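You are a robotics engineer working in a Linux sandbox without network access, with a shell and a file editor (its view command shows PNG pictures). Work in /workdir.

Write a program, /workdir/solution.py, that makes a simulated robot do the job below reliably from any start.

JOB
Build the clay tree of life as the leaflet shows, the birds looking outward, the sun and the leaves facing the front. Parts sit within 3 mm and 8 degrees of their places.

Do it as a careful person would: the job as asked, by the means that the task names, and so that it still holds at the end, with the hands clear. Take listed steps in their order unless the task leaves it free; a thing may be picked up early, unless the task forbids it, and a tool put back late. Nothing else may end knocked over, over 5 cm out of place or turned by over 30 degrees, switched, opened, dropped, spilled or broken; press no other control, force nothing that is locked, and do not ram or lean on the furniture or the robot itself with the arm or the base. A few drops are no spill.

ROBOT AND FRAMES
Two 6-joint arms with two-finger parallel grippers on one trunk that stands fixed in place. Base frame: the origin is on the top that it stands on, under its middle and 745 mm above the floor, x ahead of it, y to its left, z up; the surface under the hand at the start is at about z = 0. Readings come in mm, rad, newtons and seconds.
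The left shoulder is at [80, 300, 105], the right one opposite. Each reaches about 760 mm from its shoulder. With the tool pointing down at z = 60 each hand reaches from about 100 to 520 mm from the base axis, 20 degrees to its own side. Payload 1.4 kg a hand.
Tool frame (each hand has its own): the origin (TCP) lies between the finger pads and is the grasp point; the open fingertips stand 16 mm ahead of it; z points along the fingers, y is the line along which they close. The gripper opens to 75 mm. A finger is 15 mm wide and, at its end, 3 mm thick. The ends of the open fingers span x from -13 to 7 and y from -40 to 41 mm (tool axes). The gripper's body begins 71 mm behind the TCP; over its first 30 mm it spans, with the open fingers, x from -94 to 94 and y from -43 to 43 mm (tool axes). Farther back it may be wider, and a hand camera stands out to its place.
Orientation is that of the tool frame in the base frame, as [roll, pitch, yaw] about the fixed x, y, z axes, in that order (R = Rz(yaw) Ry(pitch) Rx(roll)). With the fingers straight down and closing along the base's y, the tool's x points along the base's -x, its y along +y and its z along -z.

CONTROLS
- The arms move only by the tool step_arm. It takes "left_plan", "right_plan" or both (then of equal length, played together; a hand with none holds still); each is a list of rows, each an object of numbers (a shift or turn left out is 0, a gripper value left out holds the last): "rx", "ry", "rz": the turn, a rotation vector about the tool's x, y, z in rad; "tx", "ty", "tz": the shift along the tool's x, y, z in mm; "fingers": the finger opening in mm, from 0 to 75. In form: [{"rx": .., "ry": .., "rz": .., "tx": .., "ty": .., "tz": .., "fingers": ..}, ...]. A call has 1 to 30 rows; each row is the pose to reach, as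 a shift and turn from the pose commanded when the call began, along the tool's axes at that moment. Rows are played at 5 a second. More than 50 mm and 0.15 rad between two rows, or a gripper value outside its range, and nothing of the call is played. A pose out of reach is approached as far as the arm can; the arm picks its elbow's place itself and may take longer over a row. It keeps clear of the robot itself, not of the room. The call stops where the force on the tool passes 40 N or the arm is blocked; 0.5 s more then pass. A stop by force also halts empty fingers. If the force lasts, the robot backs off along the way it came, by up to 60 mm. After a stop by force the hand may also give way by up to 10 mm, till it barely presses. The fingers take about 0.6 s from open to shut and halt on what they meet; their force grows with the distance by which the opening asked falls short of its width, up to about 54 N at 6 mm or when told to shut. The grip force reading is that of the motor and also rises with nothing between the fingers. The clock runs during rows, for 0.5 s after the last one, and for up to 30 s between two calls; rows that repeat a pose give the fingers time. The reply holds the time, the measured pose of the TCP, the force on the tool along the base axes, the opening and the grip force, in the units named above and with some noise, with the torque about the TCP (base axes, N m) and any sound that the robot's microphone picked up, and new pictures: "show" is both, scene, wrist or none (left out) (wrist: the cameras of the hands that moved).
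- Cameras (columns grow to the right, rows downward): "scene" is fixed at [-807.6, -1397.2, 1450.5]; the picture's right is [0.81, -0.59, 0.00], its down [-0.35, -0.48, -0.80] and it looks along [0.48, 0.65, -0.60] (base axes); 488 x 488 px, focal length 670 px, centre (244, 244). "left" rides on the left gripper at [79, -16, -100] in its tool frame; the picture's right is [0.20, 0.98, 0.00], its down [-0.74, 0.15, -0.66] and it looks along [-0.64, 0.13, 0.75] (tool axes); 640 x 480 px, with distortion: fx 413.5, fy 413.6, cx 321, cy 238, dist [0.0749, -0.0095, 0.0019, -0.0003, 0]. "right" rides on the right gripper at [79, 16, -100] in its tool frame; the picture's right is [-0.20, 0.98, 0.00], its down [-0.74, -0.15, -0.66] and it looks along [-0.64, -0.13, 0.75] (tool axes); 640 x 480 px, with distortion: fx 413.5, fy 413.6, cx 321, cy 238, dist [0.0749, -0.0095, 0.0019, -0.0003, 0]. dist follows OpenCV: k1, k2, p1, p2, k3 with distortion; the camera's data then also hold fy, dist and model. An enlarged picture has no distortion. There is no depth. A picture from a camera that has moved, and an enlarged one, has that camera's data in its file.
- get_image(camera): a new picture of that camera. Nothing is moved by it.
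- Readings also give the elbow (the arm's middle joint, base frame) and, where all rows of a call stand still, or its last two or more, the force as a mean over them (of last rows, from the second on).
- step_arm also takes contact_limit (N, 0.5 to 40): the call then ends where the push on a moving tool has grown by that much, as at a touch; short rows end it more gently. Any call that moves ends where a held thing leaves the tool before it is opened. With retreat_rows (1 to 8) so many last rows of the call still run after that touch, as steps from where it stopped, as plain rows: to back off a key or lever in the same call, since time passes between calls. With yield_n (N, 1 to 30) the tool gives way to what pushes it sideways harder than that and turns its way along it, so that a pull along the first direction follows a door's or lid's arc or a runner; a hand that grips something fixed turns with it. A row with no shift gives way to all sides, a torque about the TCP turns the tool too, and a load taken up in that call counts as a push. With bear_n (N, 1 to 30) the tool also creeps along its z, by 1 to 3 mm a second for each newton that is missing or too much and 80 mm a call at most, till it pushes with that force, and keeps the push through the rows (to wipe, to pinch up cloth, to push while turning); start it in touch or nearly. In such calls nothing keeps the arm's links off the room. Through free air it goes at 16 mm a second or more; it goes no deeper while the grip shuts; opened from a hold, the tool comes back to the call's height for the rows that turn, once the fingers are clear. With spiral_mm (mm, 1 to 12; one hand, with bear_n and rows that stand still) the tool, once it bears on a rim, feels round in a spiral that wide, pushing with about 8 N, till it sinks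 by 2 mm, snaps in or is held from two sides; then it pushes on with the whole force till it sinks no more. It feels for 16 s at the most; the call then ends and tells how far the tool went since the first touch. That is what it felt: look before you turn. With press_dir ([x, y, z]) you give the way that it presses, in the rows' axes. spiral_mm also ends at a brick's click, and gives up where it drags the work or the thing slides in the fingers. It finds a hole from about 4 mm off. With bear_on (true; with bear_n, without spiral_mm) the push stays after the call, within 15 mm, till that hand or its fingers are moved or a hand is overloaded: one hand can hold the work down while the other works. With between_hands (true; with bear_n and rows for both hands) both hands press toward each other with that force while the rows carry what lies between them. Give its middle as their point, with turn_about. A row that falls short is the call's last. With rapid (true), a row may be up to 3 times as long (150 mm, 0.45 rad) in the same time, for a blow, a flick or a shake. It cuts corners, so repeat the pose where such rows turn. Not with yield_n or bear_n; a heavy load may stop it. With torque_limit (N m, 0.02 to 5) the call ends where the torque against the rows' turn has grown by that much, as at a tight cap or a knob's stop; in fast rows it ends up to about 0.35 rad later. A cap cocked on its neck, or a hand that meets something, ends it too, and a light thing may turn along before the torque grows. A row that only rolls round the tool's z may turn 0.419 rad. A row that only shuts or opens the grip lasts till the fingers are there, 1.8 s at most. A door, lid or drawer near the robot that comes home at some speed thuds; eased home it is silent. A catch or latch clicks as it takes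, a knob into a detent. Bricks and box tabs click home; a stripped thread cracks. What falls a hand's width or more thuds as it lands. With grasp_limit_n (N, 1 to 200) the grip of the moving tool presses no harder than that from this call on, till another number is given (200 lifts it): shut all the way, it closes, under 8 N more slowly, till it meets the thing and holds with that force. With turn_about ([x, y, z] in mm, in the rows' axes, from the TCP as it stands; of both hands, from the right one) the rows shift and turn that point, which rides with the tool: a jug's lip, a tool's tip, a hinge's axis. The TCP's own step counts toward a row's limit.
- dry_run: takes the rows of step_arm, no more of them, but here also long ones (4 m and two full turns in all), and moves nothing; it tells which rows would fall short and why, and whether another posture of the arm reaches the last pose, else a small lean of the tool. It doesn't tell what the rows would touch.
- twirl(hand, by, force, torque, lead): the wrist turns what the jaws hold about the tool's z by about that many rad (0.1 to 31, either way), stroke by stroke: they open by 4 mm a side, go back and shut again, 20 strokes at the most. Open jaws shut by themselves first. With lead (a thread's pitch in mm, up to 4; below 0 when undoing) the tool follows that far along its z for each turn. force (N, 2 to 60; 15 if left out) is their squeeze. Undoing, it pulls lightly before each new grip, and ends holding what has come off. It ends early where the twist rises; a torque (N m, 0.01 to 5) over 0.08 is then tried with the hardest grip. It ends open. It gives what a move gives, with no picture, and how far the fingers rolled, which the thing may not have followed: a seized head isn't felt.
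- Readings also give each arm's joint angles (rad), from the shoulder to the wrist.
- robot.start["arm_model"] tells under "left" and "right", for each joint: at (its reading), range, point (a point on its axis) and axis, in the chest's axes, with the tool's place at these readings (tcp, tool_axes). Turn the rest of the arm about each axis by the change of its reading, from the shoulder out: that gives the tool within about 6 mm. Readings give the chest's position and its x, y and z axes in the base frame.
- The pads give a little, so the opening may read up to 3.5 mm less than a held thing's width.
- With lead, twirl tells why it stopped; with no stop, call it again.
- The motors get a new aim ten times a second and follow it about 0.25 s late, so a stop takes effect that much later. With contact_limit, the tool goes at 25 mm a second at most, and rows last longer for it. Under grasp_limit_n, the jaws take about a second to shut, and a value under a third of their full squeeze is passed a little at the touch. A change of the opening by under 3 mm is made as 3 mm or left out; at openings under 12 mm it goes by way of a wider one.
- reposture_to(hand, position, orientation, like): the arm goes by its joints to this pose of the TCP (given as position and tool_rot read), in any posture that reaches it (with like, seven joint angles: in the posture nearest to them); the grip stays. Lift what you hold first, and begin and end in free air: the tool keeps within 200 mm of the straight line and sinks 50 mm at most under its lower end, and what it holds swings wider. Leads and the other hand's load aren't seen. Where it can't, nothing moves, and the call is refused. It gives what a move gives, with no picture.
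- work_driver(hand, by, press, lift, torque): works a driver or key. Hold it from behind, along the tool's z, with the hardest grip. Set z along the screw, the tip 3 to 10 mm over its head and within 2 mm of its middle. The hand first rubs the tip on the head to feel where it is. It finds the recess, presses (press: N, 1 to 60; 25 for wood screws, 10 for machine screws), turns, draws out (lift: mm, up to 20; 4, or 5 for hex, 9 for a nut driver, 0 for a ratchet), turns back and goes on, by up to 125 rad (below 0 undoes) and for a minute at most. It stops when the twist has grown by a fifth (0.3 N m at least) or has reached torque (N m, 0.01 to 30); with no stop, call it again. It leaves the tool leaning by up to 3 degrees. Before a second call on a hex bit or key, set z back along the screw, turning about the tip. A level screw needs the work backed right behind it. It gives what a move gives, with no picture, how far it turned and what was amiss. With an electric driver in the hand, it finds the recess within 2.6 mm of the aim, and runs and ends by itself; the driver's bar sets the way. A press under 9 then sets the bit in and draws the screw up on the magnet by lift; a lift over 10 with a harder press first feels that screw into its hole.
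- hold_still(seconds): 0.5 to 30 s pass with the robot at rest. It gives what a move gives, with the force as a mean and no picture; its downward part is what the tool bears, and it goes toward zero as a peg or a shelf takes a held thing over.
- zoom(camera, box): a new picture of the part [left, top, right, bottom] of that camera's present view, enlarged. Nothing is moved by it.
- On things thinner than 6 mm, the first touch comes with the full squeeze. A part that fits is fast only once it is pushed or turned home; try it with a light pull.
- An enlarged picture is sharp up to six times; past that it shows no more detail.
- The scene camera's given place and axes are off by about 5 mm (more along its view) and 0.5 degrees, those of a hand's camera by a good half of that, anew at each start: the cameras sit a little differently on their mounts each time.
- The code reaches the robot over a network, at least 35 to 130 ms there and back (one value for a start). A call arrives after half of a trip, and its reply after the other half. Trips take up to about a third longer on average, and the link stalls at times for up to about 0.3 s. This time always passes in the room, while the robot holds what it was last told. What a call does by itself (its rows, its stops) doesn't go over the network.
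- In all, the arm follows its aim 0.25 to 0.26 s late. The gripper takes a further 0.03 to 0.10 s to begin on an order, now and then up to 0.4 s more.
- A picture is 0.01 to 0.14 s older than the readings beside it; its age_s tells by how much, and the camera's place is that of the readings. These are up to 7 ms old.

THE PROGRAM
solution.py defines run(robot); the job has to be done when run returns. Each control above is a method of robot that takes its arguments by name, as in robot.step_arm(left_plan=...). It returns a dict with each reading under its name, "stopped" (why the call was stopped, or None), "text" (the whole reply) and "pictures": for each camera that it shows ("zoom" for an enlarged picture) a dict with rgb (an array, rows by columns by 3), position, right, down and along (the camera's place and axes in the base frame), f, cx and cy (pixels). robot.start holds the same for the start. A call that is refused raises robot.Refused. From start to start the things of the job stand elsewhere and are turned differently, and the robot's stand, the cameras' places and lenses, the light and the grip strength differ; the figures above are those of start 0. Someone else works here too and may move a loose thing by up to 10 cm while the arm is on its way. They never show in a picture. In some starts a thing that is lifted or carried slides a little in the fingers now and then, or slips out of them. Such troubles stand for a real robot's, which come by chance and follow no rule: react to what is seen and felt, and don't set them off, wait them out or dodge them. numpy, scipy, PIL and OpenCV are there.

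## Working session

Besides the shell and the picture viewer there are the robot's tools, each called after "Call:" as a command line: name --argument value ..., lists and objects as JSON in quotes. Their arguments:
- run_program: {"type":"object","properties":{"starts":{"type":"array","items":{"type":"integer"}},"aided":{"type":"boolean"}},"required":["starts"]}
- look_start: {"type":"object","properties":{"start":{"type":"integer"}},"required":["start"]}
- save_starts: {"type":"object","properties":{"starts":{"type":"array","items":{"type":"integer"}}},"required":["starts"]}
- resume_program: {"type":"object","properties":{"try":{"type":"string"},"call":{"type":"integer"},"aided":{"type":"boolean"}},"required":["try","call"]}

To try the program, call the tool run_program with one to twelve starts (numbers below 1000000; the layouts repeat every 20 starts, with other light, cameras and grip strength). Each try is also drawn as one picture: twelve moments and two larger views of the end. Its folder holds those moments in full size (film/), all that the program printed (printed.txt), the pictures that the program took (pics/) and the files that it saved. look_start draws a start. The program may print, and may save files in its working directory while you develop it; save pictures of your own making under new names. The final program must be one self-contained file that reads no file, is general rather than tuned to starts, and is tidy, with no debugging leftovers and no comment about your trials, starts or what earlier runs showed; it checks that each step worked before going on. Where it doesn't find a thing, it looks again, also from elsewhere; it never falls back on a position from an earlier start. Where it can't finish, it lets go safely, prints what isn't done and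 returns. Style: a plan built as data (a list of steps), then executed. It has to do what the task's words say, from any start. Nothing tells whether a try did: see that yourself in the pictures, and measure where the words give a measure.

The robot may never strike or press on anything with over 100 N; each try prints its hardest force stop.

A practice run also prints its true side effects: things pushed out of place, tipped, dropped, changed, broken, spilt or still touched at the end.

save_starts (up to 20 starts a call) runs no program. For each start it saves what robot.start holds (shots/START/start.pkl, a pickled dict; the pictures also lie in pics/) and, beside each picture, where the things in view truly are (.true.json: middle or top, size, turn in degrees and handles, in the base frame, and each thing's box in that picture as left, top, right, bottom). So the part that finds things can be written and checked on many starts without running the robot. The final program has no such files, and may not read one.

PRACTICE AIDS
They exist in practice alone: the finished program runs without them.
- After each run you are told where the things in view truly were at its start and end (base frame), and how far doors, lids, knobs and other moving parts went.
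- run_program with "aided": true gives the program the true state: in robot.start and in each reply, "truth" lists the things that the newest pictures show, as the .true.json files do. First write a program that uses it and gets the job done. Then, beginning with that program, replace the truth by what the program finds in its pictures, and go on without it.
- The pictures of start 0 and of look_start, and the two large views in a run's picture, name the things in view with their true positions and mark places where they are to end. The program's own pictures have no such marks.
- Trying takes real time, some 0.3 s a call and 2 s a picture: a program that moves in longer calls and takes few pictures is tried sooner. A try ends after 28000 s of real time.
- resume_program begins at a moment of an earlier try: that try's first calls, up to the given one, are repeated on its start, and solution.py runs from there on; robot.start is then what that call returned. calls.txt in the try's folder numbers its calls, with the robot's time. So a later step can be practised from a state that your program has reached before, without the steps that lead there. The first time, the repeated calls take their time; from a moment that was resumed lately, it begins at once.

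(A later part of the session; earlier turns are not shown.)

```bash
cd /workdir && cat src/e_arm.py src/f_room.py
```

```text
# --------------------------------------------------------------------------- the arms

JOINTS = [0, 1, 3, 4, 5, 6]                                   # the third reading is of a fixed joint
FRICTION = np.array([6.5, 3.5, 17.5, 13, 11.5, 12]) * 1e-3    # rad by which each joint trails its command,
LOAD_FRICTION = np.array([0, 2.1, 0, 0, 0, 0]) * 1e-3         # and more for each N m that it bears
BACKLASH = np.array([1.5, .5, .2, .3, .8, .4]) * 1e-3         # rad by which each link trails its motor
SAG = np.array([0, 1.2, 1, 10, 10, 0]) * 1e-3                 # rad by which each link gives to 1 N m
DROOP = np.array([0, 3, 4.5, 11, 12, 0]) * 1e-10              # rad for each mm^3 of clay held and mm of its lever
LINK_DOUBT = np.diag([.6, .6, .5, .002, .002, .002]) ** 2     # what no reading tells of a camera's pose, mm and rad
MASSES = np.array([1.4, 1.0, .45, .4, .8])
JOINT_MARGIN = .06
OPEN = 75.0
SHORTFALLS = 'out of reach', "would meet the robot's body"


class Setback(Exception):
    """A step went wrong in a way that a new attempt may mend."""


def hand_turn(yaw, pitch, roll=0):
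    """The tool pointing down, then leaning by pitch with its fingertips toward yaw, and sideways by roll."""
    return about(Z, yaw) @ about(-Y, pitch) @ about(X, roll + 0 * yaw) @ np.diag([-1., 1, -1])


# A finger's sections: the place along the tool's z, where it begins and ends along x, and its thickness.
FINGER = np.array([(-60, -94, 7, 23), (-47, -94, 7, 20), (-33, -50, 7, 14.9), (-15, -29.2, 7, 7.2), (1, -18.2, 7, 4),
                   (15.5, -5.3, 5.4, 2.9)])


@cache
def hand_shape(gap, side):
    """The gripper as a camera sees it."""
    def finger(sign):
        rings = [[(x, sign * (gap / 2 + y), z) for x, y in [(front, 0), (front, thick), (back, thick), (back, 0)][::sign]]
                 for z, back, front, thick in FINGER]
        return skin([[np.mean(rings[0], 0)] * 4] + rings + [[np.mean(rings[-1], 0)] * 4], 'dark')

    rails, faces, paint = block('dark', [(0, 0, 0, -84), (52, 45, 0, -84), (52, 45, 0, -58), (0, 0, 0, -58)])
    return Shape(finger(1), finger(-1), (rails - 43 * X, faces, paint),
                 lathe('dark', 8, [(0, -240), (34, -240), (34, -84), (0, -84)], -44 * X),
                 knob('dark', (88, -18 * side, -110), 19))


@cache
def hand_spheres(gap, side):
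    """Spheres (x, y, z, radius) that fill the gripper and its camera."""
    spheres = []
    for z in (14.5, 10.5, 6, 1, -5, -12, -20, -29, -39, -51):
        back, front, thick = (np.interp(z, FINGER[:, 0], column) for column in FINGER.T[1:])
        row = np.linspace(back + thick / 2, front - thick / 2, int((front - back) / max(thick, 5)) + 2)
        spheres += [(x, sign * (gap + thick) / 2, z, thick / 2) for x in row for sign in (1, -1)]
    spheres += [(x, y, -71, 13) for x in (-84, -64, -44, -24, -4) for y in (-34, -17, 0, 17, 34)]
    spheres += [(-44, 0, z, 30) for z in (-100, -125, -150)] + [(-80, 0, -95, 18), (86, -17 * side, -108, 20)]
    spheres += [(x, -side * (x + 44) / 7.6, -114, 7) for x in (-5, 10, 25, 40, 55)]
    return np.array(spheres)


class Chain:
    """An arm's kinematics as the robot tells them, for many postures at once."""

    def __init__(self, model, chest):
        self.rest = np.array(model['at'])[JOINTS]
        self.low, self.high = np.array(model['range'])[JOINTS].T
        self.pivots = chest(np.array(model['point'])[JOINTS])
        self.axes = unit(np.array(model['axis'])[JOINTS]) @ chest.R.T
        self.tool = chest * Pose.from_axes(model['tcp'], model['tool_axes'])
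        self.cross = np.cross(np.eye(3), self.axes[:, None])

    def forward(self, q):
        """The tool's pose, and a point on each joint's axis with that axis."""
        change = (np.asarray(q) - self.rest)[..., None, None]
        turns = np.eye(3) + np.sin(change) * self.cross + (1 - np.cos(change)) * (self.cross @ self.cross)
        link, pivots, axes = Pose(np.zeros(np.shape(q)[:-1] + (3,))), [], []
        for j, (pivot, axis) in enumerate(zip(self.pivots, self.axes)):
            link = link * Pose(pivot - turns[..., j, :, :] @ pivot, turns[..., j, :, :])
            pivots.append(link.p + link.R @ pivot)
            axes.append(link.R @ axis)
        return link * self.tool, np.stack(pivots, -2), np.stack(axes, -2)

    def load(self, q):
        """The torque of the arm's own weight at each joint, N m."""
        tool, pivots, axes = self.forward(q)
        centres = np.concatenate([(pivots[..., 1:4, :] + pivots[..., 2:5, :]) / 2, pivots[..., 4:5, :],
                                  tool([-30, 0, -110])[..., None, :]], -2)
        borne = np.triu(np.ones((6, 5)), -1) * MASSES
        moment = borne @ centres - borne.sum(1)[:, None] * pivots
        return 9.81e-3 * (np.cross(moment, -Z) * axes).sum(-1)

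    def solve(self, goal, near=None, margin=0.0):
        """Joint angles for tool poses, and by how much each is missed (mm, or 1/200 rad)."""
        if near is None:
            towards = goal.p - 130 * goal.up - self.pivots[0]
            swing = np.arctan2(towards[..., 1], towards[..., 0])
            twist = np.arctan2(-goal.R[..., 0, 1], goal.R[..., 1, 1])
            near = self.rest + np.multiply.outer(swing, np.eye(6)[0] * self.axes[0, 2]) + np.multiply.outer(
                wrap(twist - swing, 2 * np.pi), np.eye(6)[5] * self.axes[5, 2])
        q = np.clip(near + 0 * goal.p[..., :1], self.low + margin, self.high - margin)
        for damping in (900, 400, 100, 25, 25, 9, 9, 4, 4, 1, 1, 1, 1, 1):
            tool, pivots, axes = self.forward(q)
            error = np.concatenate([goal.p - tool.p, 200 * turn_vector(goal.R @ tool.R.swapaxes(-1, -2))], -1)
            if length(error).max() < .002:
                break
            slopes = np.concatenate([np.cross(axes, tool.p[..., None, :] - pivots), 200 * axes], -1)
            normal = slopes @ slopes.swapaxes(-1, -2) + damping * np.eye(6)
            step = np.linalg.solve(normal, slopes @ error[..., None])[..., 0]
            step /= np.maximum(np.abs(step).max(-1, keepdims=True) / .5, 1)
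            q = np.clip(q + step, self.low + margin, self.high - margin)
        return q, length(error)


class Calibration:
    """Where links and hand camera truly are, in the frame of the mat's grid, for given motor angles."""

    SPREAD = np.r_[[.03] * 6, [.4] * 3, [.006] * 3, [.001, .0005, .001, .003, .003, .001], [15] * 3, .02, .02, .5]

    def __init__(self, chain, mount):
        self.chain, self.told_mount, self.seen_mount, self.samples = chain, mount, mount, []
        self.use(np.zeros(len(self.SPREAD)))

    def use(self, values):
        self.values = values
        self.offsets, shift, twist, sag, place, lean = np.split(values * self.SPREAD, [6, 9, 12, 18, 21])
        self.sag = SAG + sag
        self.mount = Pose(shift, turn(twist)) * self.seen_mount
        self.base = Pose(place).turned(turn(lean), self.chain.tool.p)

    def links(self, motors, play):
        return motors + self.offsets + self.sag * self.chain.load(motors) - BACKLASH * play

    def motors(self, links, play):
        return links - self.offsets - self.sag * self.chain.load(links - self.offsets) + BACKLASH * play

    def camera(self, motors, play):
        return self.base * self.chain.forward(self.links(motors, play))[0] * self.mount

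    def errors(self, samples=None):
        """How each view of the grid differs from what the arm tells, less whole squares: at the camera, at the mat."""
        motors, play, views = zip(*samples or self.samples)
        camera = self.camera(np.array(motors), np.array(play))
        shift = [view.camera.p for view in views] - camera.p
        twist = turn_vector([view.camera.R for view in views] @ camera.R.swapaxes(-1, -2))
        below = (shift + np.cross(twist, [view.reach for view in views]))[:, :2]
        return np.c_[shift[:, :2] + wrap(below, GRID) - below, shift[:, 2], twist], wrap(below, GRID)

    def camera_by_grid(self, motors, play, view):
        """A camera's pose as the arm tells it, bettered by its view of the grid where that agrees."""
        camera = self.camera(motors, play)
        if view:
            (step,), (below,) = self.errors([(motors, play, view)])
            if length(below) < 4:
                return camera.nudged(LINK_DOUBT @ np.linalg.solve(LINK_DOUBT + view.doubt, step), camera.p)
        return camera

    def fit(self, untied=0):
        """Fit the arm to the views of the grid, leaving out the x and y of the untied ones."""
        doubts = [view.doubt for *_, view in self.samples] + LINK_DOUBT
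        whiten = np.linalg.inv(np.linalg.cholesky(doubts + np.multiply.outer(untied, np.diag([1e6, 1e6, 0, 0, 0, 0]))))

        def misfit(values):
            self.use(values)
            return np.r_[rotated(whiten, self.errors()[0]).ravel(), values]

        self.use(least_squares(misfit, self.values, loss='soft_l1', max_nfev=12).x)

    def slide(self, by):
        self.use(self.values + np.r_[np.zeros(18), by, np.zeros(4)] / self.SPREAD)

    def find_mount(self, pictures, side):
        """Where the camera sits on the hand, from where the open fingertips show in its pictures."""
        pictures = [Picture(p.rgb, p.focal, p.centre, self.told_mount) for p in pictures]
        fingers = Fit(pictures, hand_shape(OPEN, side), Pose(), (3, 3, 3, .2, .2, .2), search=9, focus=(np.zeros(3), 50))
        self.seen_mount = fingers.pose.inverse() * self.told_mount

    def first_fit(self):
        """The grid tells places only to within a square: fit heights and turns first, then tie in view after view."""
        untied = np.ones(len(self.samples))
        self.fit(untied)
        self.slide(self.errors()[1][np.argmin([np.trace(view.doubt) for *_, view in self.samples])])
        while untied.any():
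            untied[np.where(untied, length(self.errors()[1]), np.inf).argmin()] = 0
            self.fit(untied)


class Arm:
    """One arm with its gripper and camera. Postures are true link angles, poses are in the mat's frame."""

    def __init__(self, robot, side):
        self.robot, self.side, self.sign, start = robot, side, 1 if side == 'left' else -1, robot.start
        self.chain = Chain(start['arm_model'][side], Pose.from_axes(start['chest position'], start['chest axes']))
        self.motors, self.play, self.bias = self.chain.rest, np.zeros(6), np.zeros(6)
        self.read(start)
        self.command = self.told
        self.lens = start['pictures'][side]
        self.calibration = Calibration(self.chain, self.told.inverse() * camera_of(self.lens))
        self.held = self.carrier = None

    def read(self, reply):
        self.reply, self.gap, self.squeeze = reply, reply[f'{self.side}_finger_gap'], reply[f'{self.side}_grip_force']
        self.told = Pose(reply[f'{self.side}_position'],
                         Rotation.from_euler('xyz', reply[f'{self.side}_tool_rot']).as_matrix())
        self.motors = self.chain.solve(self.told, np.array(reply[f'{self.side}_joint angles'])[JOINTS])[0]

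    @property
    def posture(self):
        return self.calibration.links(self.motors, self.play)

    @property
    def pose(self):
        return self.tool_at(self.posture)

    def emptied(self):
        twin = copy(self)
        twin.held = None
        return twin

    def tool_at(self, posture):
        return self.calibration.base * self.chain.forward(posture)[0]

    @property
    def camera(self):
        return self.pose * self.calibration.mount

    def nudge(self, step):
        """Correct where the hand is by what its camera shows close by."""
        self.calibration.base = self.calibration.base.nudged(step, self.pose.p)

    def forget_nudges(self):
        self.calibration.use(self.calibration.values)

    def solve(self, goal, near=None, margin=JOINT_MARGIN):
        return self.chain.solve(self.calibration.base.inverse() * goal, near, margin)

    def between(self, a, b, spacing=22):
        """Postures from a to b, by default a brisk row apart."""
        path = self.tool_at(np.linspace(a, b, 5))
        count = max(length(np.diff(path.p, axis=0)).sum() / spacing, 275 * np.abs(b - a).max() / spacing, 1)
        return np.linspace(a, b, int(np.ceil(count)) + 1)[1:]

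    def anchor(self):
        """Command a pose outright, so that later rows count from a pose that is known."""
        self.command = self.told
        self.read(self.robot.reposture_to(
            hand=self.side, position=self.command.p.tolist(), like=list(self.reply[f'{self.side}_joint angles']),
            orientation=Rotation.from_matrix(self.command.R).as_euler('xyz').tolist()))

    def send(self, poses, fingers=None, **options):
        """One call of rows to poses in the robot's own frame."""
        steps = self.command.inverse() * poses
        rows = [dict(zip(('tx', 'ty', 'tz', 'rx', 'ry', 'rz'), row))
                for row in np.c_[steps.p, turn_vector(steps.R)].tolist()]
        if fingers is not None:
            rows = [dict(row, fingers=float(fingers)) for row in rows]
        self.read(self.robot.step_arm(**{f'{self.side}_plan': rows}, **options))
        self.command = poses[-1]
        trouble = self.reply['stopped'] or next((words for words in SHORTFALLS if words in self.reply['text']), None)
        if trouble:
            self.anchor()
            raise Setback(f'the {self.side} arm stopped: {trouble}')

    def run_through(self, commands, fingers=None):
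        """Command motor angles row by row, with more rows where a step would be too long."""
        commands = np.vstack([self.chain.solve(self.command, self.motors)[0], commands])
        commands = np.clip(commands, self.chain.low + .003, self.chain.high - .003)
        poses = self.chain.forward(commands)[0]
        parts = np.ceil(np.maximum(length(np.diff(poses.p, axis=0)) / 46, poses[:-1].angle_to(poses[1:]) / 8) + 1e-9)
        rows = np.vstack([np.linspace(a, b, int(n) + 1)[1:] for a, b, n in zip(commands, commands[1:], parts)])
        for chunk in np.array_split(rows, -(-len(rows) // 30)):
            self.send(self.chain.forward(chunk)[0], fingers)

    def friction(self):
        return FRICTION + LOAD_FRICTION * np.abs(self.chain.load(self.motors))

    def trim(self, postures):
        """What to add to the motors' aims: what was learnt of their errors, and a lead against the load in the hand."""
        if not self.held:
            return self.bias
        tool, pivots, axes = self.chain.forward(postures)
        levers = (np.cross(tool.p[..., None, :] - pivots, -Z) * axes).sum(-1)
        return self.bias - DROOP * self.held.shape.volume * levers

    def plays_along(self, postures):
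        """Which side of its backlash each joint is on at each of some postures, passed one after the other."""
        plays, last = [self.play], self.posture
        for posture in postures:
            moved = np.abs(posture - last) > 6e-4
            plays.append(np.where(moved, np.sign(posture - last), plays[-1]))
            last = np.where(moved, posture, last)
        return np.array(plays[1:])

    def sweep(self, postures, fingers=None):
        """A brisk move through postures, the commands leading by what friction will hold back."""
        plays = self.plays_along(postures)
        aims = self.calibration.motors(postures, plays) + self.trim(postures)
        lead = plays * self.friction()
        self.run_through(np.vstack([aims + lead, aims[-1] + lead[-1], aims[-1] + lead[-1], aims[-1]]), fingers)
        self.play = plays[-1]

    def inch(self, goal, pace=2.5, learn=True):
        """A slow straight move in small surges, which keep the joints from sticking; returns how far it is off."""
        start = self.pose
        count = int(np.ceil(max(length(goal.p - start.p), 2 * start.angle_to(goal)) / (4 * pace) + 1e-9))
        postures, miss = self.solve(start.towards(goal, np.arange(1, count + 1) / count), self.posture, 0)
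        if miss.max() > 2:
            raise Setback(f'the {self.side} arm cannot reach that far')
        plays = self.plays_along(postures)
        aims = self.calibration.motors(postures, plays)
        surge = np.where(plays == 0, 1, plays) * self.friction()
        line = aims + self.trim(postures)
        beats = [(aim, push * 1.25) for aim, push in zip(line, surge)] + [(line[-1], surge[-1] * k) for k in (1.25, 1.1)]
        self.run_through([aim + sign * push for aim, push in beats for sign in (1, 1, -1, -1)] + [line[-1]])
        self.play = plays[-1]
        if learn:
            self.bias = np.clip(self.bias + .45 * (aims[-1] - self.motors), -.04, .04)
        return self.pose.p - goal.p

    def settle(self, goal, within, tries=3):
        """Go straight to a pose in free air, and try again while it is missed by more than within (mm, or x, y, z)."""
        for _ in range(tries):
            if length(self.inch(goal) / within) < 1:
                return

    def set_fingers(self, opening, **options):
        self.send(Pose([self.command.p] * 3, [self.command.R] * 3), opening, **options)

    def release(self, opening):
        """Let what is held rest where it is, and open the fingers."""
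        self.held = None
        self.run_through([self.motors + self.bias] * 3, opening)

    def placed(self, data):
        """A picture of this hand's camera, at the camera's true place."""
        told = camera_of(data) * self.calibration.told_mount.inverse()
        self.motors = self.chain.solve(told, self.motors)[0]
        picture = Picture.of(data, self.calibration.camera(self.motors, self.play))
        picture.hands = [(hand_shape(round(self.gap), self.sign), self.calibration.mount.inverse())]
        return picture

    def look(self):
        return self.placed(self.robot.get_image(camera=self.side)['pictures'][self.side])

    def look_at(self, points, most=4.0):
        """An enlarged picture of the part of the view that holds some points."""
        lens, size = self.lens, np.array(self.lens['rgb'].shape[1::-1])
        local = self.camera.inverse()(points)
        uv = [lens['cx'], lens['cy']] + lens['f'] * local[:, :2] / np.maximum(local[:, 2:], 1)
        span = size * np.clip((np.ptp(uv, axis=0) / size).max(), 1 / most, .98)
        corner = np.clip((uv.min(0) + uv.max(0) - span) / 2, 0, size - span)
        box = np.r_[corner, corner + span].astype(int).tolist()
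        return self.placed(self.robot.zoom(camera=self.side, box=box)['pictures']['zoom'])


# --------------------------------------------------------------------------- what is where, and ways round it

CLUTTER = 115.0     # mm to which things beside the work may reach
UPWARD = np.array([0, -2.4, -.6, 0, 0, 0]) * 1e-3     # rad for each joint that raise a hand by about 1 mm
MAST = 65.0         # mm round the robot's middle, and behind it, that its mast takes up


def arm_spheres(arm, postures, gap):
    """Centres (postures x spheres x 3) and radii of spheres that fill an arm; its base and upper arm come first."""
    tool, pivots, _ = arm.chain.forward(postures)
    weights = np.vstack([np.linspace(np.eye(6)[a], np.eye(6)[a + 1], n, endpoint=False)
                         for a, n in ((0, 2), (1, 6), (2, 6), (3, 2), (4, 1))])
    hand = hand_spheres(round(gap), arm.sign)
    if arm.held:
        hand = np.r_[hand, np.insert(arm.held.place(thinned(arm.held.shape.cloud, 9)), 3, 1, axis=1)]
    centres = np.concatenate([weights @ pivots, tool(hand[:, :3])], 1)
    return arm.calibration.base(centres), np.r_[[55] * 2, [42] * 6, [38] * 6, [42] * 3, hand[:, 3]]


class Thing:
    """A part, a rack or the trunk. Its place counts from its carrier: another thing, a hand, or else the mat."""

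    def __init__(self, kind, place):
        self.kind, self.place, self.carrier, self.seat = kind, place, None, None

    @property
    def shape(self):
        return SHAPES[self.kind]

    @property
    def pose(self):
        return self.carrier.pose * self.place if self.carrier else self.place

    def put(self, pose, carrier=None):
        self.carrier, self.place = carrier, carrier.pose.inverse() * pose if carrier else pose

    def nudge(self, step):
        self.put(self.pose.nudged(step, self.pose.p), self.carrier)

    @property
    def cloud(self):
        return self.pose(self.shape.cloud)

    def box(self, margin):
        """The corners of a box round it."""
        return self.pose(list(product(*zip(self.shape.points.min(0) - margin, self.shape.points.max(0) + margin))))


def with_carriers(body):
    return [body] + with_carriers(body.carrier) if body else []


class Room:
    """The things on the mat and round it, and the arms among them."""

    def __init__(self, arms):
        self.arms, self.things, self.racks, self.mat = arms, [], [], Thing('mat', Pose())
        self.floor = 175.0                            # the hands stay this high while the things' places are unknown
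        self.area = np.array([[0, -500], [420, 500]])  # round it the leaflet leans and other things may stand
        self.spots = []                               # points all over the mat
        self.chance = np.random.default_rng(0)

    def other(self, arm):
        return self.arms[arm is self.arms[0]]

    def obstacles(self, *without):
        standing = [t.cloud for t in self.things + self.racks if {*without, *self.arms}.isdisjoint(with_carriers(t))]
        return cKDTree(np.vstack(standing + [-1e3 * Z]), balanced_tree=False)

    def screens(self, *without):
        """Everything that may hide something from a camera, as (shape, pose)."""
        hands = [(hand_shape(round(arm.gap), arm.sign), arm.pose) for arm in self.arms if arm not in without]
        return hands + [(t.shape, t.pose) for t in self.things + self.racks if t not in without]

    def clearance(self, arm, postures, obstacles, gap, company=True, sink=0):
        """How near an arm and what it holds come to anything at each posture.

        Without company the other arm doesn't count, and the mat counts as lower by sink.
        """
        postures = np.atleast_2d(postures)
        if len(postures) > 60:
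            return np.concatenate([self.clearance(arm, some, obstacles, gap, company, sink)
                                   for some in np.array_split(postures, 2)])
        centres, radii = arm_spheres(arm, postures, gap)
        own = length(centres[:, 17:, None] - centres[:, None, :6]) - radii[17:, None] - radii[:6]
        free = own.min((1, 2)) - 15
        if company:
            other = self.other(arm)
            theirs, their_radii = arm_spheres(other, other.posture[None], other.gap)
            apart = (cdist(centres.reshape(-1, 3), theirs[0]) - their_radii).min(1).reshape(len(postures), -1)
            free = np.minimum(free, (apart - radii).min(1) - 25)
        centres, radii = centres[:, 5:], radii[5:]
        near = obstacles.query(centres, distance_upper_bound=110)[0]
        x, y, z = np.moveaxis(centres, -1, 0)
        behind = .4 * z - .92 * (x - self.area[1, 0])
        beside = np.maximum(np.minimum(y - self.area[0, 1], self.area[1, 1] - y), z - CLUTTER)
        near[:, 3:] = np.min([near, z - self.floor + sink, behind, beside, np.hypot(x.clip(0), y) - MAST], 0)[:, 3:]
        return np.minimum(free, (near - radii).min(1))

    def way(self, arm, goal, gap, company=True):
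        """Postures that lead to a goal well clear of everything, or None."""
        ends, obstacles = np.array([arm.posture, goal]), self.obstacles()
        tightest, places = self.clearance(arm, ends, obstacles, gap, company) - 2, arm.tool_at(ends).p

        def free(a, b):
            """Near an end there may be as little room as there, and from there on it must grow."""
            postures = arm.between(a, b, 12)
            need = (tightest + np.where(tightest < 0, max(growth, .6), growth) * cdist(arm.tool_at(postures).p, places)).min(1)
            return all((self.clearance(arm, postures[k::2], obstacles, gap, company) > np.minimum(need[k::2], wide)).all()
                       for k in range(min(len(postures), 2)))

        if tightest[1] < -2:
            return None
        for wide, growth, tries in ((25, .4, 60), (22, .15, 120), (15, .05, 200)):
            route = self.connect(arm, ends, free, tries)
            if route:
                return np.vstack([arm.between(a, b) for a, b in zip(route, route[1:])])

    def connect(self, arm, ends, free, tries):
        """Grow routes from both ends, mostly upward, till two of them can be joined: the corners of that route."""
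        routes = [[ends[0]]], [[ends[1]]]
        if free(*ends):
            return list(ends)
        for k in range(tries):
            own, others = routes[k % 2], routes[1 - k % 2]
            route = own[self.chance.integers(len(own)) if k % 6 > 3 else 0]
            lift, stray = ((30, 70, 130, 200)[k // 2], 0) if k < 8 else self.chance.uniform(0, [120, .3])
            corner = route[-1] + lift * UPWARD + stray * self.chance.normal(0, 1, 6)
            corner += stray * self.chance.uniform(0, 2, 6) * (others[0][0] - corner)
            corner = np.clip(corner, arm.chain.low + JOINT_MARGIN, arm.chain.high - JOINT_MARGIN)
            if free(route[-1], corner):
                own.append(route + [corner])
                for other in sorted(others, key=lambda other: np.abs(other[-1] - corner).max())[:4]:
                    if free(corner, other[-1]):
                        return (own[-1] + other[::-1])[::1 - 2 * (k % 2)]

    def try_travel(self, arm, goal, fingers=OPEN, check=None):
        """Take an arm to a posture, if need be after getting the other one out of its way. False if no way is free.

        check is called before the last stretch.
        """
        if fingers and fingers < arm.gap - 3:
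            arm.set_fingers(fingers)
        gap = max(arm.gap, fingers or 0)
        way = self.way(arm, goal, gap)
        if way is None and self.way(arm, goal, gap, company=False) is not None:
            self.park(self.other(arm))
            way = self.way(arm, goal, gap)
        if way is None:
            return False
        last = np.argmax(length(arm.tool_at(way).p - arm.tool_at(goal).p) < 140)
        if check and last > 2:
            arm.sweep(way[:last], fingers)
            way = way[last:]
            check()
        arm.sweep(way, fingers)
        return True

    def travel(self, arm, goal, fingers=None, check=None):
        if not self.try_travel(arm, goal, fingers, check):
            raise Setback(f'the {arm.side} arm finds no free way')

    def park(self, arm):
        """Fold an arm up high on its own side."""
        obstacles = self.obstacles()
        for swing, lean in product((.25, .6, 0, -.3), (-.35, -.6)):
            goal = np.array([swing * arm.sign * arm.chain.axes[0, 2], lean, 1.55, 1.25, np.pi / 2, 0])
            way = self.way(arm, goal, arm.gap) if self.clearance(arm, goal, obstacles, OPEN)[0] > 25 else None
            if way is not None:
                return arm.sweep(way)
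        raise Setback(f'the {arm.side} arm cannot be put out of the way')

    def tour(self, arm, spots, need, count):
        """Take a camera to high places, each chosen to show the spots that most need it; need is used up."""
        postures = self.chance.uniform([-.6, -.7, .8, 1.0, 1.0, -1.9], [1.2, .7, 2.0, 1.46, 2.14, 1.9], (2500, 6))
        postures[:, 0] *= -arm.sign * arm.chain.axes[0, 2]
        postures = postures[arm.tool_at(postures).p[:, 2] > 190]
        postures = postures[self.clearance(arm, postures, self.obstacles(), OPEN) > 22]
        cameras = arm.tool_at(postures) * arm.calibration.mount
        local = cameras.inverse()(spots)
        column, row = (local[..., k] / np.maximum(local[..., 2], 1) for k in (0, 1))
        free = (row > -.52) & (np.abs(column) < np.interp(row, (-.24, -.05, .3, .31), (.7, .2, .2, -1)))
        worth = free * np.minimum((330 / length(local)) ** 2 * cameras.p[:, 2:] / length(local), .7)
        for _ in range(count):
            k = np.argmax(worth @ need * (1 - .06 * np.abs(postures - arm.posture).max(1)))
            if self.try_travel(arm, postures[k]):
                need *= 1 - worth[k]
                yield arm.look()
            worth[k] = 0

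    def view(self, arm, target, distances, cost, avoid):
        """Take a hand's camera to where it sees a point best; cost rates the lines of sight. False if none will do.

        avoid lists postures of the other arm that must stay free; the first must not block the view.
        """
        yaw, pitch, roll, row, distance = combinations(range(-180, 180, 15), range(-10, 60, 10), (-25, 0, 25),
                                                       (-.45, -.2, .05), distances)
        turns, mount = hand_turn(yaw, pitch, roll), arm.calibration.mount
        sight = rotated(turns @ mount.R, unit(np.outer(row, Y) + Z)) * distance[:, None]
        postures, miss = arm.solve(Pose(target - sight - turns @ mount.p, turns))
        rating = cost(sight) + np.abs(roll) / 100 + .3 * np.abs(postures - arm.posture).max(1)
        obstacles, other = self.obstacles(), self.other(arm)
        theirs, their_radii = arm_spheres(other.emptied(), np.array(avoid), other.gap)

        def fits(k):
            line = target - np.outer(np.arange(35, distance[k] - 40, 5), unit(sight[k]))
            centres, radii = arm_spheres(arm, postures[k][None], OPEN)
            return (obstacles.query(line)[0].min() > 7 and (cdist(line, theirs[0]) - their_radii).min() > 7
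                    and self.clearance(arm, postures[k], obstacles, OPEN, company=False)[0] > 20
                    and all((cdist(centres[0], some) - their_radii - radii[:, None]).min() > 55 for some in theirs))

        places = filter(fits, [k for k in np.argsort(rating) if miss[k] < 1][:800])
        return any(self.try_travel(arm, postures[k]) for k in islice(places, 6))
```

```bash
cd /workdir && cat src/d_vision.py src/i_find.py
```

```text
# --------------------------------------------------------------------------- seeing

PALETTE = np.array(list(COLOURS.values()), np.float32)
DARK, WHITE, WOOD = map(COLOUR_NAMES.index, ('dark', 'white', 'wood'))
UNKNOWN = -1
WHOLE = (np.zeros(3), np.inf)
SCORE = attrgetter('score')
SEEN, FOUND, CERTAIN = .25, .36, .55      # scores of a fit: where a thing is expected, anywhere, and beyond doubt


def camera_of(data):
    return Pose.from_axes(data['position'], [data['right'], data['down'], data['along']])


class Picture:
    """An undistorted picture with the place of the camera that took it."""

    def __init__(self, rgb, focal, centre, camera):
        some = rgb[::4, ::4].reshape(-1, 3).astype(float)
        greys = some[(np.ptp(some, axis=1) < .22 * some.max(1)) & (some.mean(1) > 85)]
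        grey = np.median(greys, 0) if len(greys) > .03 * len(some) else np.full(3, 140.)
        self.raw, self.balance = rgb, (grey.mean() / grey).astype(np.float32)
        self.focal, self.centre, self.camera = np.array(focal, float), np.array(centre, float), camera
        self.size = np.array(rgb.shape[1::-1])
        self.hands = []     # the (shape, pose in the camera's frame) that hide part of the view

    @classmethod
    def of(cls, data, camera):
        rgb, focal, centre = data['rgb'], (data['f'], data.get('fy', data['f'])), (data['cx'], data['cy'])
        if 'dist' in data:
            lens = np.array([[focal[0], 0, centre[0] - .5], [0, focal[1], centre[1] - .5], [0, 0, 1]])
            maps = cv2.initUndistortRectifyMap(lens, np.array(data['dist'], float), None, lens, rgb.shape[1::-1],
                                               cv2.CV_32FC1)
            rgb = cv2.remap(rgb, *maps, cv2.INTER_CUBIC, borderMode=cv2.BORDER_REPLICATE)
        return cls(rgb, focal, centre, camera)

    @property
    def rgb(self):
        return self.raw * self.balance

    def taken_from(self, camera):
        twin = copy(self)
        twin.camera = camera
        return twin

    def pixels(self, local):
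        """Where points of the camera's frame show."""
        return self.centre + self.focal * local[..., :2] / np.maximum(local[..., 2:], 1)

    def project(self, points):
        return self.pixels(self.camera.inverse()(points))

    def rays(self, uv):
        flat = (np.asarray(uv, float) - self.centre) / self.focal
        return np.concatenate([flat, np.ones_like(flat[..., :1])], -1)

    def on_level(self, uv, height):
        ray = self.rays(uv) @ self.camera.R.T
        return self.camera.p + ray * (height - self.camera.p[2]) / np.minimum(ray[..., 2:], -1e-3)

    def holds(self, uv, margin=0):
        return ((uv > margin) & (uv < self.size - margin)).all(-1)

    @cached_property
    def uncovered(self):
        """A mask of the pixels that no hand covers."""
        mask = np.ones(self.size[::-1], np.uint8)
        for shape, place in self.hands:
            corners = place(shape.points)[shape.faces[shape.facing(place.inverse().p)]]
            for triangle in self.pixels(corners[corners[..., 2].min(1) > 5]):
                cv2.fillConvexPoly(mask, triangle.astype(np.int32), 0)
        return cv2.erode(mask, np.ones((7, 7), np.uint8), borderValue=0) > 0

    def shows(self, points):
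        u, v = np.clip(self.project(points), 0, self.size - 1).astype(int).T
        return self.uncovered[v, u]

    @lru_cache(12)
    def blurred(self, blur):
        return cv2.GaussianBlur(self.rgb, (0, 0), blur)

    def sample(self, uv, blur):
        return cv2.remap(self.blurred(blur), (uv - .5).astype(np.float32), None, cv2.INTER_LINEAR,
                         borderMode=cv2.BORDER_REPLICATE)


def likeness(rgb, paint):
    """How well colours agree with paints (indices that broadcast), whatever the shading: 0 to 1."""
    def split(colour):
        level = colour.mean(-1)
        chroma = (colour - level[..., None]) / (level[..., None] + 8)
        return level, chroma, np.sqrt((chroma ** 2).sum(-1)) + 1e-6

    level, chroma, strength = split(rgb)
    _, wanted, wanted_strength = split(PALETTE[paint])
    hue = (chroma * wanted).sum(-1) / (strength * wanted_strength)
    coloured = np.exp((hue - 1) / .045) * np.clip(strength / wanted_strength * 2.5 - .5, 0, 1)
    white = np.clip(2 - strength / .2, 0, 1) * np.clip(level / 30 - 1.5, 0, 1)
    dark = np.clip(3 - level / 55, 0, 1)
    return np.where(paint == DARK, dark, np.where(paint == WHITE, white, coloured))


def cast(picture, things, uv):
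    """Depth and face of the nearest of some (shape, pose) at each pixel."""
    depth, face = np.full(len(uv), np.inf), np.full(len(uv), UNKNOWN)
    for shape, pose in things:
        seen = picture.camera.inverse() * pose
        local = seen(shape.points)
        flat = picture.pixels(local)
        if (flat.min(0) > uv.max(0)).any() or (flat.max(0) < uv.min(0)).any():
            continue
        front = np.flatnonzero(shape.facing(seen.inverse().p) & (local[shape.faces, 2].min(1) > 5))
        corners = flat[shape.faces[front]]
        low, high = corners.min(1), corners.max(1)
        near = ((high > uv.min(0)) & (low < uv.max(0))).all(1)
        front, corners, low, high = front[near], corners[near], low[near], high[near]
        i, k = np.nonzero((uv[:, :1] >= low[:, 0]) & (uv[:, :1] <= high[:, 0])
                          & (uv[:, 1:] >= low[:, 1]) & (uv[:, 1:] <= high[:, 1]))
        d = corners[k] - uv[i, None]
        w = d[:, [1, 2, 0], 0] * d[:, [2, 0, 1], 1] - d[:, [1, 2, 0], 1] * d[:, [2, 0, 1], 0]
        inside = (w <= 0).all(1) & (w.sum(1) < -1e-9)
        i, k, w = i[inside], front[k[inside]], w[inside]
        z = w.sum(1) / (w / local[shape.faces[k], 2]).sum(1)
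        np.minimum.at(depth, i, z)
        nearest = z <= depth[i]
        face[i[nearest]] = k[nearest]
    return depth, face


class Outline:
    """Points on the edges of a shape that a picture should show, with the paint on both their sides.

    focus is a sphere (centre in the shape's frame, radius) beyond which edges are left out.
    """

    def __init__(self, picture, shape, pose, others=(), focus=WHOLE, count=500):
        seen = picture.camera.inverse() * pose
        ends = shape.edges[shape.drawn_edges(seen.inverse().p)]
        local = seen(shape.points[ends])
        flat = picture.pixels(local)
        span = length(flat[:, 1] - flat[:, 0])
        span *= (local[..., 2].min(1) > 20) & (flat.max(1) > 0).all(1) & (flat.min(1) < picture.size).all(1)
        span *= length(np.clip(focus[0], shape.points[ends].min(1), shape.points[ends].max(1)) - focus[0]) < focus[1]
        total = np.cumsum(span)
        marks = np.arange(.5, total[-1], max(total[-1] / (2 * count), 1.5))
        k = np.searchsorted(total, marks)
        self.ends, self.share = ends[k], ((total[k] - marks) / span[k])[:, None]
        self.points = shape.points[self.ends[:, 0]] * (1 - self.share) + shape.points[self.ends[:, 1]] * self.share
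        self.normal = unit(flat[k, 1] - flat[k, 0]) @ [[0, -1], [1, 0]]
        self.uv = picture.pixels(seen(self.points))
        self.paint = self.glare = np.zeros((len(k), 2), int)
        self.keep(picture.holds(self.uv, 5) & (length(self.points - focus[0]) < focus[1]))
        if not len(self.uv):
            return
        probes = self.uv + self.normal * np.array([-.02, .02, -2, 2])[:, None, None]
        depth, face = (a.reshape(4, -1) for a in cast(picture, [(shape, pose)], probes.reshape(-1, 2)))
        z = seen(self.points)[:, 2]
        shown = depth[:2].max(0) > z - .25
        probes = self.uv + self.normal * np.array([-4, 4])[:, None, None]
        screens = [*others, *((hand, picture.camera * place) for hand, place in picture.hands)]
        shown &= cast(picture, screens, probes.reshape(-1, 2))[0].reshape(2, -1).min(0) > z - 3
        face = face[2:].T
        self.paint = np.where(face >= 0, shape.paint[face], UNKNOWN)
        grazing = (shape.normals[face] * unit(seen.inverse().p - self.points)[:, None]).sum(-1)
        self.glare = (face >= 0) * (shape.normals[face] @ pose.R[2] > .6) * np.clip(3.2 - 5 * grazing, 0, .7)
        self.keep(shown & (self.paint.max(1) >= 0))

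    def keep(self, which):
        for name in ('ends', 'share', 'points', 'normal', 'uv', 'paint', 'glare'):
            setattr(self, name, getattr(self, name)[which])

    @property
    def weight(self):
        """Creases within one paint show only where the light favours them."""
        return np.where(self.paint[:, 0] == self.paint[:, 1], .3, 1)

    def agreement(self, before, after):
        """How well the colours on the two sides of candidate edges suit each point."""
        paint = self.paint[:, None]
        like = [likeness(rgb, paint.max(2) * (paint[..., k] < 0) + paint[..., k] * (paint[..., k] >= 0))
                for k, rgb in enumerate((before, after))]
        like = [np.maximum(a, self.glare[:, None, k] * np.clip(rgb.mean(-1) / 30 - 3, 0, 1))     # tops mirror the light
                for k, (a, rgb) in enumerate(zip(like, (before, after)))]
        plain = np.isin(paint.max(2), (WHITE, DARK))
        like = [np.where(paint[..., k] >= 0, .05 + .95 * a, 1 - np.where(plain, 0, .7) * a) for k, a in enumerate(like)]
        return like[0] * like[1]


def contrast(a, b):
    return np.sqrt(((a - b) ** 2).sum(-1)) / (a.mean(-1) + b.mean(-1) + 60)


def best_shift(picture, outline, reach):
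    """The shift in the picture, within reach pixels, that lays an outline best on what is there."""
    step = max(reach / 14, 1.0)
    u, v = np.meshgrid(*[np.arange(-reach, reach + .1, step)] * 2)
    shifts = np.c_[u.ravel(), v.ravel()]
    outline.keep(slice(None, None, len(outline.uv) // 160 + 1))
    gap = outline.normal[:, None] * (1 + step)
    before, after = (picture.sample(outline.uv[:, None] + shifts + side * gap, round(step * .5, 1)) for side in (-1, 1))
    score = outline.weight @ (np.tanh(contrast(before, after) / .12) * outline.agreement(before, after))
    return shifts[np.argmax(score * (1 - .1 * (shifts ** 2).sum(1) / reach ** 2))]


def find_edges(picture, outline, reach):
    """For each point of an outline: how far along its normal the edge is, and how surely."""
    steps = np.arange(-int(reach) - 4, int(reach) + 5)
    line = outline.uv[:, None] + outline.normal[:, None] * steps[:, None]
    along = (outline.normal @ [[0, 1], [-1, 0]])[:, None]
    rgb = sum(picture.sample(line + k * along, .7) for k in (-1, 0, 1)) / 3
    slope = np.sqrt(((rgb[:, 2:] - rgb[:, :-2]) ** 2).sum(-1))[:, 1:-1]
    left, middle, right = slope[:, :-2], slope[:, 1:-1], slope[:, 2:]
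    before, after = rgb[:, :-6], rgb[:, 6:]
    strength = np.tanh(contrast(rgb[:, 1:-5], rgb[:, 5:-1]) / .09) * outline.agreement(before, after)
    strength *= (middle >= left) & (middle > right) & picture.holds(line[:, 3:-3], 3)
    offset = steps[3:-3] + .5 * (left - right) / np.minimum(left - 2 * middle + right, -1e-6)
    best = (np.arange(len(rgb)), np.argmax(strength * np.exp(-.5 * (steps[3:-3] / reach) ** 2), 1))
    return np.clip(offset[best], -reach - 1, reach + 1), strength[best] * outline.weight


def edge_slopes(picture, outline, pose, pivot):
    """How the points of an outline move along their normals as the thing shifts, and turns about a point of it."""
    local = picture.camera.inverse()(pose(outline.points))
    n = outline.normal * picture.focal / local[:, 2:]
    push = np.c_[n, -(n * local[:, :2]).sum(1) / local[:, 2]] @ picture.camera.R.T
    return np.c_[push, np.cross((outline.points - pivot) @ pose.R.T, push)]


class Fit:
    """The pose in which a shape agrees best with some pictures.

    spread holds the doubt about the guess: mm along, then degrees about, the world's axes.
    score tells what share of the outline was found where it belongs, and count how many of its points were in view.
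    sharpness tells how firmly the pixels hold the pose against nudges about pivot, the middle of focus.
    """

    def __init__(self, pictures, shape, guess, spread, others=(), search=4.0, focus=WHOLE):
        self.pose, self.pivot, self.score, self.count, self.scores = guess, focus[0], 0.0, 0, np.zeros(len(pictures))
        prior, pivot = np.diag(in_radians(spread) ** -2), focus[0]

        def outlines():
            return [Outline(picture, shape, self.pose, others, focus) for picture in pictures]

        if search:
            self.shift_into_place(pictures, outlines(), search, prior[:3, :3])
        for reach in (9, 6, 4, 3, 2):
            used = [(k, p, o) for k, (p, o) in enumerate(zip(pictures, outlines())) if len(o.uv) > 8]
            if not used:
                return
            offset, sure = np.concatenate([find_edges(p, o, reach) for _, p, o in used], axis=1)
            slopes = np.concatenate([edge_slopes(p, o, self.pose, pivot) for _, p, o in used])
            share = np.concatenate([np.full(len(o.uv), min(1, 60 / len(o.uv))) for *_, o in used])
            drift, step = self.pose.step_from(guess, pivot), np.zeros(6)
            for scale in reach * np.array([.6, .4, .3, .25, .25]):
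                weighted = slopes.T * sure * share / (scale + (offset - slopes @ step) ** 2 / scale) ** 2
                step = np.linalg.solve(weighted @ slopes + prior, weighted @ offset - prior @ drift)
            self.pose = self.pose.nudged(step, self.pose(pivot))
        found = np.minimum(sure * 2, 1) * np.exp(-.5 * ((offset - slopes @ step) / 1.2) ** 2)
        possible = np.minimum(np.concatenate([o.weight for *_, o in used]) * 2, 1)
        source = np.concatenate([np.full(len(o.uv), k) for k, _, o in used])
        self.scores = np.bincount(source, found, len(pictures)) / (np.bincount(source, possible, len(pictures)) + 3)
        self.score, self.count = found.sum() / (possible.sum() + 3), len(sure)
        self.sharpness, self.middle = weighted @ slopes, self.pose(np.vstack([o.points for *_, o in used]).mean(0))

    def shift_into_place(self, pictures, outlines, search, prior):
        information, pull = prior.copy(), np.zeros(3)
        for picture, outline in zip(pictures, outlines):
            if len(outline.uv) > 8:
                middle = picture.camera.inverse()(self.pose(outline.points.mean(0)))
                scale = picture.focal[0] / middle[2]
                slopes = np.c_[np.eye(2), -middle[:2] / middle[2]] @ picture.camera.R.T
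                information += 4 * slopes.T @ slopes
                pull += 4 * slopes.T @ best_shift(picture, outline, search * scale) / scale
        self.pose = self.pose.shifted(np.linalg.solve(information, pull))


def best_fit(pictures, shape, tries, spread, others=(), focus=WHOLE):
    """The best fit from some (guess, search), the likeliest first, tried until one is certain."""
    fits = []
    for guess, search in tries:
        fits.append(Fit(pictures, shape, guess, spread, others, search, focus))
        if fits[-1].score > CERTAIN:
            break
    return fits[np.argmax([fit.score * (1 - .03 * k) for k, fit in enumerate(fits)])]


def hunt(pictures, shape, pose, others=(), rounds=30):
    """The best fit of a thing that may have turned a good deal: from poses strewn round the best one so far."""
    chance, spread, fits = np.random.default_rng(0), np.array([3, 3, 3, 8, 8, 8]), []
    for k in range(rounds):
        best = max(fits, key=SCORE).pose if k % 3 else pose
        guess = best.nudged(chance.normal(0, bool(k), 6) * in_radians(spread) * [0, 0, 0, 1, 1, 1], best(shape.middle))
        fits.append(Fit(pictures, shape, guess, spread, others, 7, (shape.middle, np.inf)))
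    return max(fits, key=SCORE)


# --------------------------------------------------------------------------- finding the things

CELL = np.array([4.0, 4.0, 6.0])
CORNER, CELLS = np.array([100.0, -540.0, -4.0]), (120, 282, 14)
BARE = len(COLOURS)
MAT_SPOTS = combinations(range(205, 500, 30), range(-500, 520, 40), (0, 60)).T
TREE_SPOTS = combinations((-50, 0, 40), range(-160, 161, 40), (0, 70, 140, 200)).T


def paint_maps(picture):
    """For every second pixel: its likeness to each paint, and last to the bare mat or table."""
    rgb = cv2.resize(picture.rgb, None, fx=.5, fy=.5, interpolation=cv2.INTER_AREA)
    maps = likeness(rgb[:, :, None], np.arange(len(COLOURS)))
    bare = np.maximum(maps[..., WHITE], maps[..., WOOD] * (np.ptp(rgb, axis=2) < .62 * rgb.max(2)))
    narrow = cv2.morphologyEx(rgb[..., 2], cv2.MORPH_TOPHAT, cv2.getStructuringElement(cv2.MORPH_ELLIPSE, (17, 17)))
    maps[..., WHITE] *= np.clip(narrow / (rgb[..., 2] + 1) * 8 - .4, 0, 1)     # the mat is white too, but wide
    return np.dstack([maps, bare]).astype(np.float32)


class Volume:
    """For each cell of the space over the mat: how well all pictures agree that it has each paint."""

    def __init__(self, pictures):
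        cells = (CORNER + np.moveaxis(np.indices(CELLS), 0, -1) * CELL).reshape(-1, 3)
        total, weight = np.zeros((len(cells), BARE + 1), np.float32), np.zeros(len(cells), np.float32)
        for picture in pictures:
            k = np.flatnonzero(picture.shows(cells))
            u, v = (picture.project(cells[k]) / 2).astype(int).T
            near = np.minimum((350 / length(cells[k] - picture.camera.p)) ** 2, 1).astype(np.float32)
            total[k] += paint_maps(picture)[v, u] * near[:, None]
            weight[k] += near
        self.paints = (total / (weight[:, None] + .6)).reshape(*CELLS, -1).transpose(3, 2, 0, 1).copy()

    def places(self, shape, attitudes, count):
        """The places where a shape best has its paints inside and not round it: for each, the attitudes by merit."""
        points, faces = shape.scatter(150)
        paints, normals = shape.paint[faces], shape.normals[faces]
        probes = np.stack([points - 2 * normals, points + 9 * normals])
        useful = (cKDTree(shape.cloud).query(probes[1])[0] > 6) & ~np.isin(paints, (WOOD, DARK))
        padded = {paint: np.pad(self.paints[paint], ((0, 0), (50, 50), (50, 50))) for paint in set(paints)}
        scores = np.zeros((len(attitudes), *CELLS[:2]), np.float16)
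        for score, attitude in zip(scores, attitudes):
            cells = np.round((attitude(probes[:, useful]) - CORNER * Z) / CELL).astype(int) + [50, 50, 0]
            held = ((cells[..., 2] >= 0) & (cells[..., 2] < CELLS[2])).all(0)
            inside, outside = (np.mean([padded[paint][z, x:x + CELLS[0], y:y + CELLS[1]] for paint, (x, y, z)
                                        in zip(paints[useful][held], side[held])], 0) for side in cells)
            score[:] = inside - outside
        best = scores.max(0)
        for _ in range(count):
            x, y = np.unravel_index(best.argmax(), best.shape)
            yield [attitudes[k].shifted((CORNER + CELL * [x, y, 0]) * [1, 1, 0]) for k in np.argsort(-scores[:, x, y])]
            best[max(x - 5, 0):x + 6, max(y - 5, 0):y + 6] = -1

    def bare_until(self, area, side):
        """How far the table beside an area is bare, to the right (0) or to the left (1)."""
        (near, right), (far, left) = np.clip((area - CORNER[:2]) // CELL[:2], 0, CELLS[:2]).astype(int)
        strips = (self.paints[BARE, 1, near:far] > .3).mean(0) > .6
        outward = strips[left:] if side else strips[:right][::-1]
        return area[side, 1] + (2 * side - 1) * CELL[1] * np.argmin(np.r_[outward, False])


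def yaws_of(kind):
    return np.arange(-90, 270, np.clip(200 / length(SHAPES[kind].points[:, :2]).max(), 2, 15))


def standing(kind):
    """The ways that a kind of thing is set out at the origin."""
    yaws = [0] if KINDS[kind].spins == ROUND else [yaw for yaw in yaws_of(kind) if yaw < 90 or kind not in TWO_FACED]
    return [Pose((RACK_TOP if KINDS[kind].peg else 0) * Z, about(Z, yaw)) for yaw in yaws]


def fallen(kind):
    """The ways that a part may lie at the origin: on the mat, on the table beside it, or on a rack or the trunk."""
    rests = [rest for rest in rests_of(kind) if kind not in TWO_FACED or rest.R[2, 0] < .1]
    return [Pose(level * Z, about(Z, yaw)) * rest for rest in rests for level in (0, -MAT_THICKNESS, 19)
            for yaw in (yaws_of(kind) if KINDS[kind].spins != ROUND or 0 < rest.tilt < 179 else [0])]


def best_views(pictures, shape, pose, count=5):
    """The pictures that show a thing whole and from nearest."""
    points = pose(shape.cloud[::40])
    worth = [picture.shows(points).mean() ** 2 / length(points.mean(0) - picture.camera.p) for picture in pictures]
    return [pictures[k] for k in np.argsort(worth)[::-1][:count] if worth[k] > .3 * max(worth)]


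def petal_turns(kind, pose):
    """Poses to begin fitting from: a flower is round enough to build with, but its petals show."""
    return [pose * Pose(R=about(Z, spin)) for spin in ((0, 15, -15) if 'flower' in kind else (0,))]


def fit_in(pictures, kind, pose, doubt=5.0, others=()):
    """The fit of a thing in the pictures that show it best."""
    shape, lean = SHAPES[kind], 1 if pose.tilt < 5 else 10
    return best_fit(best_views(pictures, shape, pose), shape, [(guess, 1.6 * doubt) for guess in petal_turns(kind, pose)],
                    (doubt, doubt, lean, lean, lean, 10), others)


def overlaps(thing, others):
    return any(cKDTree(other.cloud).query(thing.cloud[::10])[0].mean() < 7 for other in others
               if length(other.pose.p - thing.pose.p) < 200)


def find_trunk(pictures, volume, known=None, others=()):
    """The trunk's pose, turned so that its two holes are in front; None if it doesn't show."""
    shape = SHAPES['trunk']
    if known:
        best = fit_in(pictures, 'trunk', known.pose, others=others)
        if best.score > FOUND:
            return best.pose
    best = max((fit_in(pictures, 'trunk', poses[0]) for poses in volume.places(shape, standing('trunk'), 3)),
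               key=SCORE)
    if best.score < FOUND:
        return None

    def holes(pose):
        if known:
            return -pose.angle_to(known.pose)
        views = best_views(pictures, shape, pose, 6)
        return sum(Fit(views, shape, pose, (1, 1, .3, .1, .1, .1), search=0, focus=(np.array(step.at), 7)).score
                   for step in PLAN[:2])

    return max((best.pose * Pose(R=about(Z, yaw)) for yaw in (0, 180)), key=holes)


def fit_fallen(pictures, kind, poses, others):
    """The fit of a part that lies in one of some poses, or leans a little from it."""
    shape = SHAPES[kind]
    views = best_views(pictures, shape, poses[0], 4)
    fits = [hunt(views, shape, pose, others, 1) for pose in poses[:16]]
    if max(map(SCORE, fits)) > .12:
        fits += [hunt(views, shape, pose, others, 1) for pose in poses[16:30 if kind in BOUGHS else 100]]
        fits = [hunt(views, shape, fit.pose, others, 8) for fit in sorted(fits, key=SCORE)[-4:]]
    best = max(fits, key=SCORE)
    if kind == 'candle':      # a strip of the white mat looks like one, but has no ends
        best.score = min(Fit(views, shape, best.pose, [.5] * 6, others, 0, (height * Z, 7.2)).score for height in (0, 76))
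    return best


def candidates(pictures, volume, kind, former, known):
    """Things that a kind of part may be, with their fits: those seen before, then standing ones, then fallen ones."""
    shape, count = SHAPES[kind], 30 if kind == 'candle' else 7
    standing_ones = (Thing(kind, poses[0]) for poses in volume.places(shape, standing(kind), count))
    for thing in chain((thing for thing in former if thing.kind == kind), standing_ones):
        if not overlaps(thing, [t for t in known if t is not thing.carrier]):
            yield thing, fit_in(pictures, kind, thing.pose)
    for poses in volume.places(shape, fallen(kind), count) if former else ():
        if not overlaps(Thing(kind, poses[0]), known):
            yield Thing(kind, poses[0]), fit_fallen(pictures, kind, poses, [(t.shape, t.pose) for t in known])


def find_parts(pictures, volume, wanted, known, former):
    """Things of the wanted kinds (kind: how many) that are none of the known ones."""
    things = list(known)
    for kind, count in wanted.items():
        scores, enough = {}, len(things) + count
        for thing, fit in candidates(pictures, volume, kind, former, things):
            thing.put(fit.pose, thing.carrier)
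            scores[thing] = fit.score
            if fit.score > (FOUND if thing in former else CERTAIN):
                things.append(thing)
            if len(things) == enough:
                break
        for thing in sorted(scores, key=scores.get, reverse=True):
            if scores[thing] > FOUND and len(things) < enough and not overlaps(thing, things):
                things.append(thing)
    return things[len(known):]


def racks_under(things):
    """The stubs and the racks' pieces under the parts that stand on them, each piece in line with the next."""
    racked = [t for t in things if t.pose.tilt < 20 and (KINDS[t.kind].peg or t.kind == 'candle')]
    racks = [Thing('stub', t.pose) for t in things if t.pose.tilt < 20 and t not in racked]
    for thing in racked:
        line = min((t.pose.p - thing.pose.p for t in racked if t is not thing), key=length, default=Y)
        racks.append(Thing('peg rack' if KINDS[thing.kind].peg else 'candle rack',
                           Pose(thing.pose.p * [1, 1, 0], about(Z, np.degrees(np.arctan2(-line[0], line[1]))))))
    return racks


class Survey:
    """Pictures of some spots from both hands, which also serve to calibrate the arms."""

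    def __init__(self, room, spots):
        self.room, self.spots, self.shots = room, spots, {arm: [] for arm in room.arms}
        self.need = {arm: np.where(spots[:, 1] * arm.sign > -110, 1, .2) for arm in room.arms}

    def take(self, count):
        room, low = self.room, self.room.floor
        for arm in room.arms:
            room.park(arm)
        room.floor = max([175] + [t.cloud[:, 2].max() for t in room.things if t.carrier not in room.arms])
        try:
            for arm in [arm for arm in room.arms if not arm.held]:
                self.tour(arm, count)
                room.park(arm)
        finally:
            room.floor = low

    def tour(self, arm, count):
        calibration, new = arm.calibration, not arm.calibration.samples
        for picture in self.room.tour(arm, self.spots, self.need[arm], count):
            shot = arm.motors, arm.play, camera_over_grid(picture, .1 if new else .03)
            self.shots[arm].append((picture, shot))
            if shot[2]:
                calibration.samples.append(shot)
        if new and len(calibration.samples) >= 5:
            calibration.find_mount([picture for picture, _ in self.shots[arm][:5]], arm.sign)
            calibration.first_fit()
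        if new and (len(calibration.samples) < 5 or np.quantile(length(calibration.errors()[1]), .8) > 3):
            calibration.samples.clear()
            calibration.use(0 * calibration.values)
            raise Setback(f"the {arm.side} camera did not make out the mat's grid")
        calibration.fit()

    def pictures(self, *arms):
        """The pictures, each at its camera's true place."""
        placed = []
        for arm in arms or self.room.arms:
            for picture, shot in self.shots[arm]:
                picture.camera = arm.calibration.camera_by_grid(*shot)
                picture.hands = [(hand_shape(OPEN, arm.sign), arm.calibration.mount.inverse())]
                placed.append(picture)
        return placed

    def match_frames(self):
        """Each arm knows the grid only to within whole squares: make both see the trunk in one place."""
        left, right = (find_trunk(views, Volume(views)) for views in map(self.pictures, self.room.arms))
        if not (left and right):
            return False
        spots = left(TREE_SPOTS[np.abs(TREE_SPOTS).max(1) < 75])
        again = list(self.room.tour(self.room.arms[0], spots, np.ones(len(spots)), 2))
        seen = again and fit_in(again, 'trunk', left)
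        if not seen or seen.score < FOUND or length(seen.pose.p - left.p) > 5:
            raise Lost('the trunk has been moved')
        self.room.arms[1].calibration.slide(np.round((left.p - right.p)[:2] / GRID) * GRID)
        return True
```

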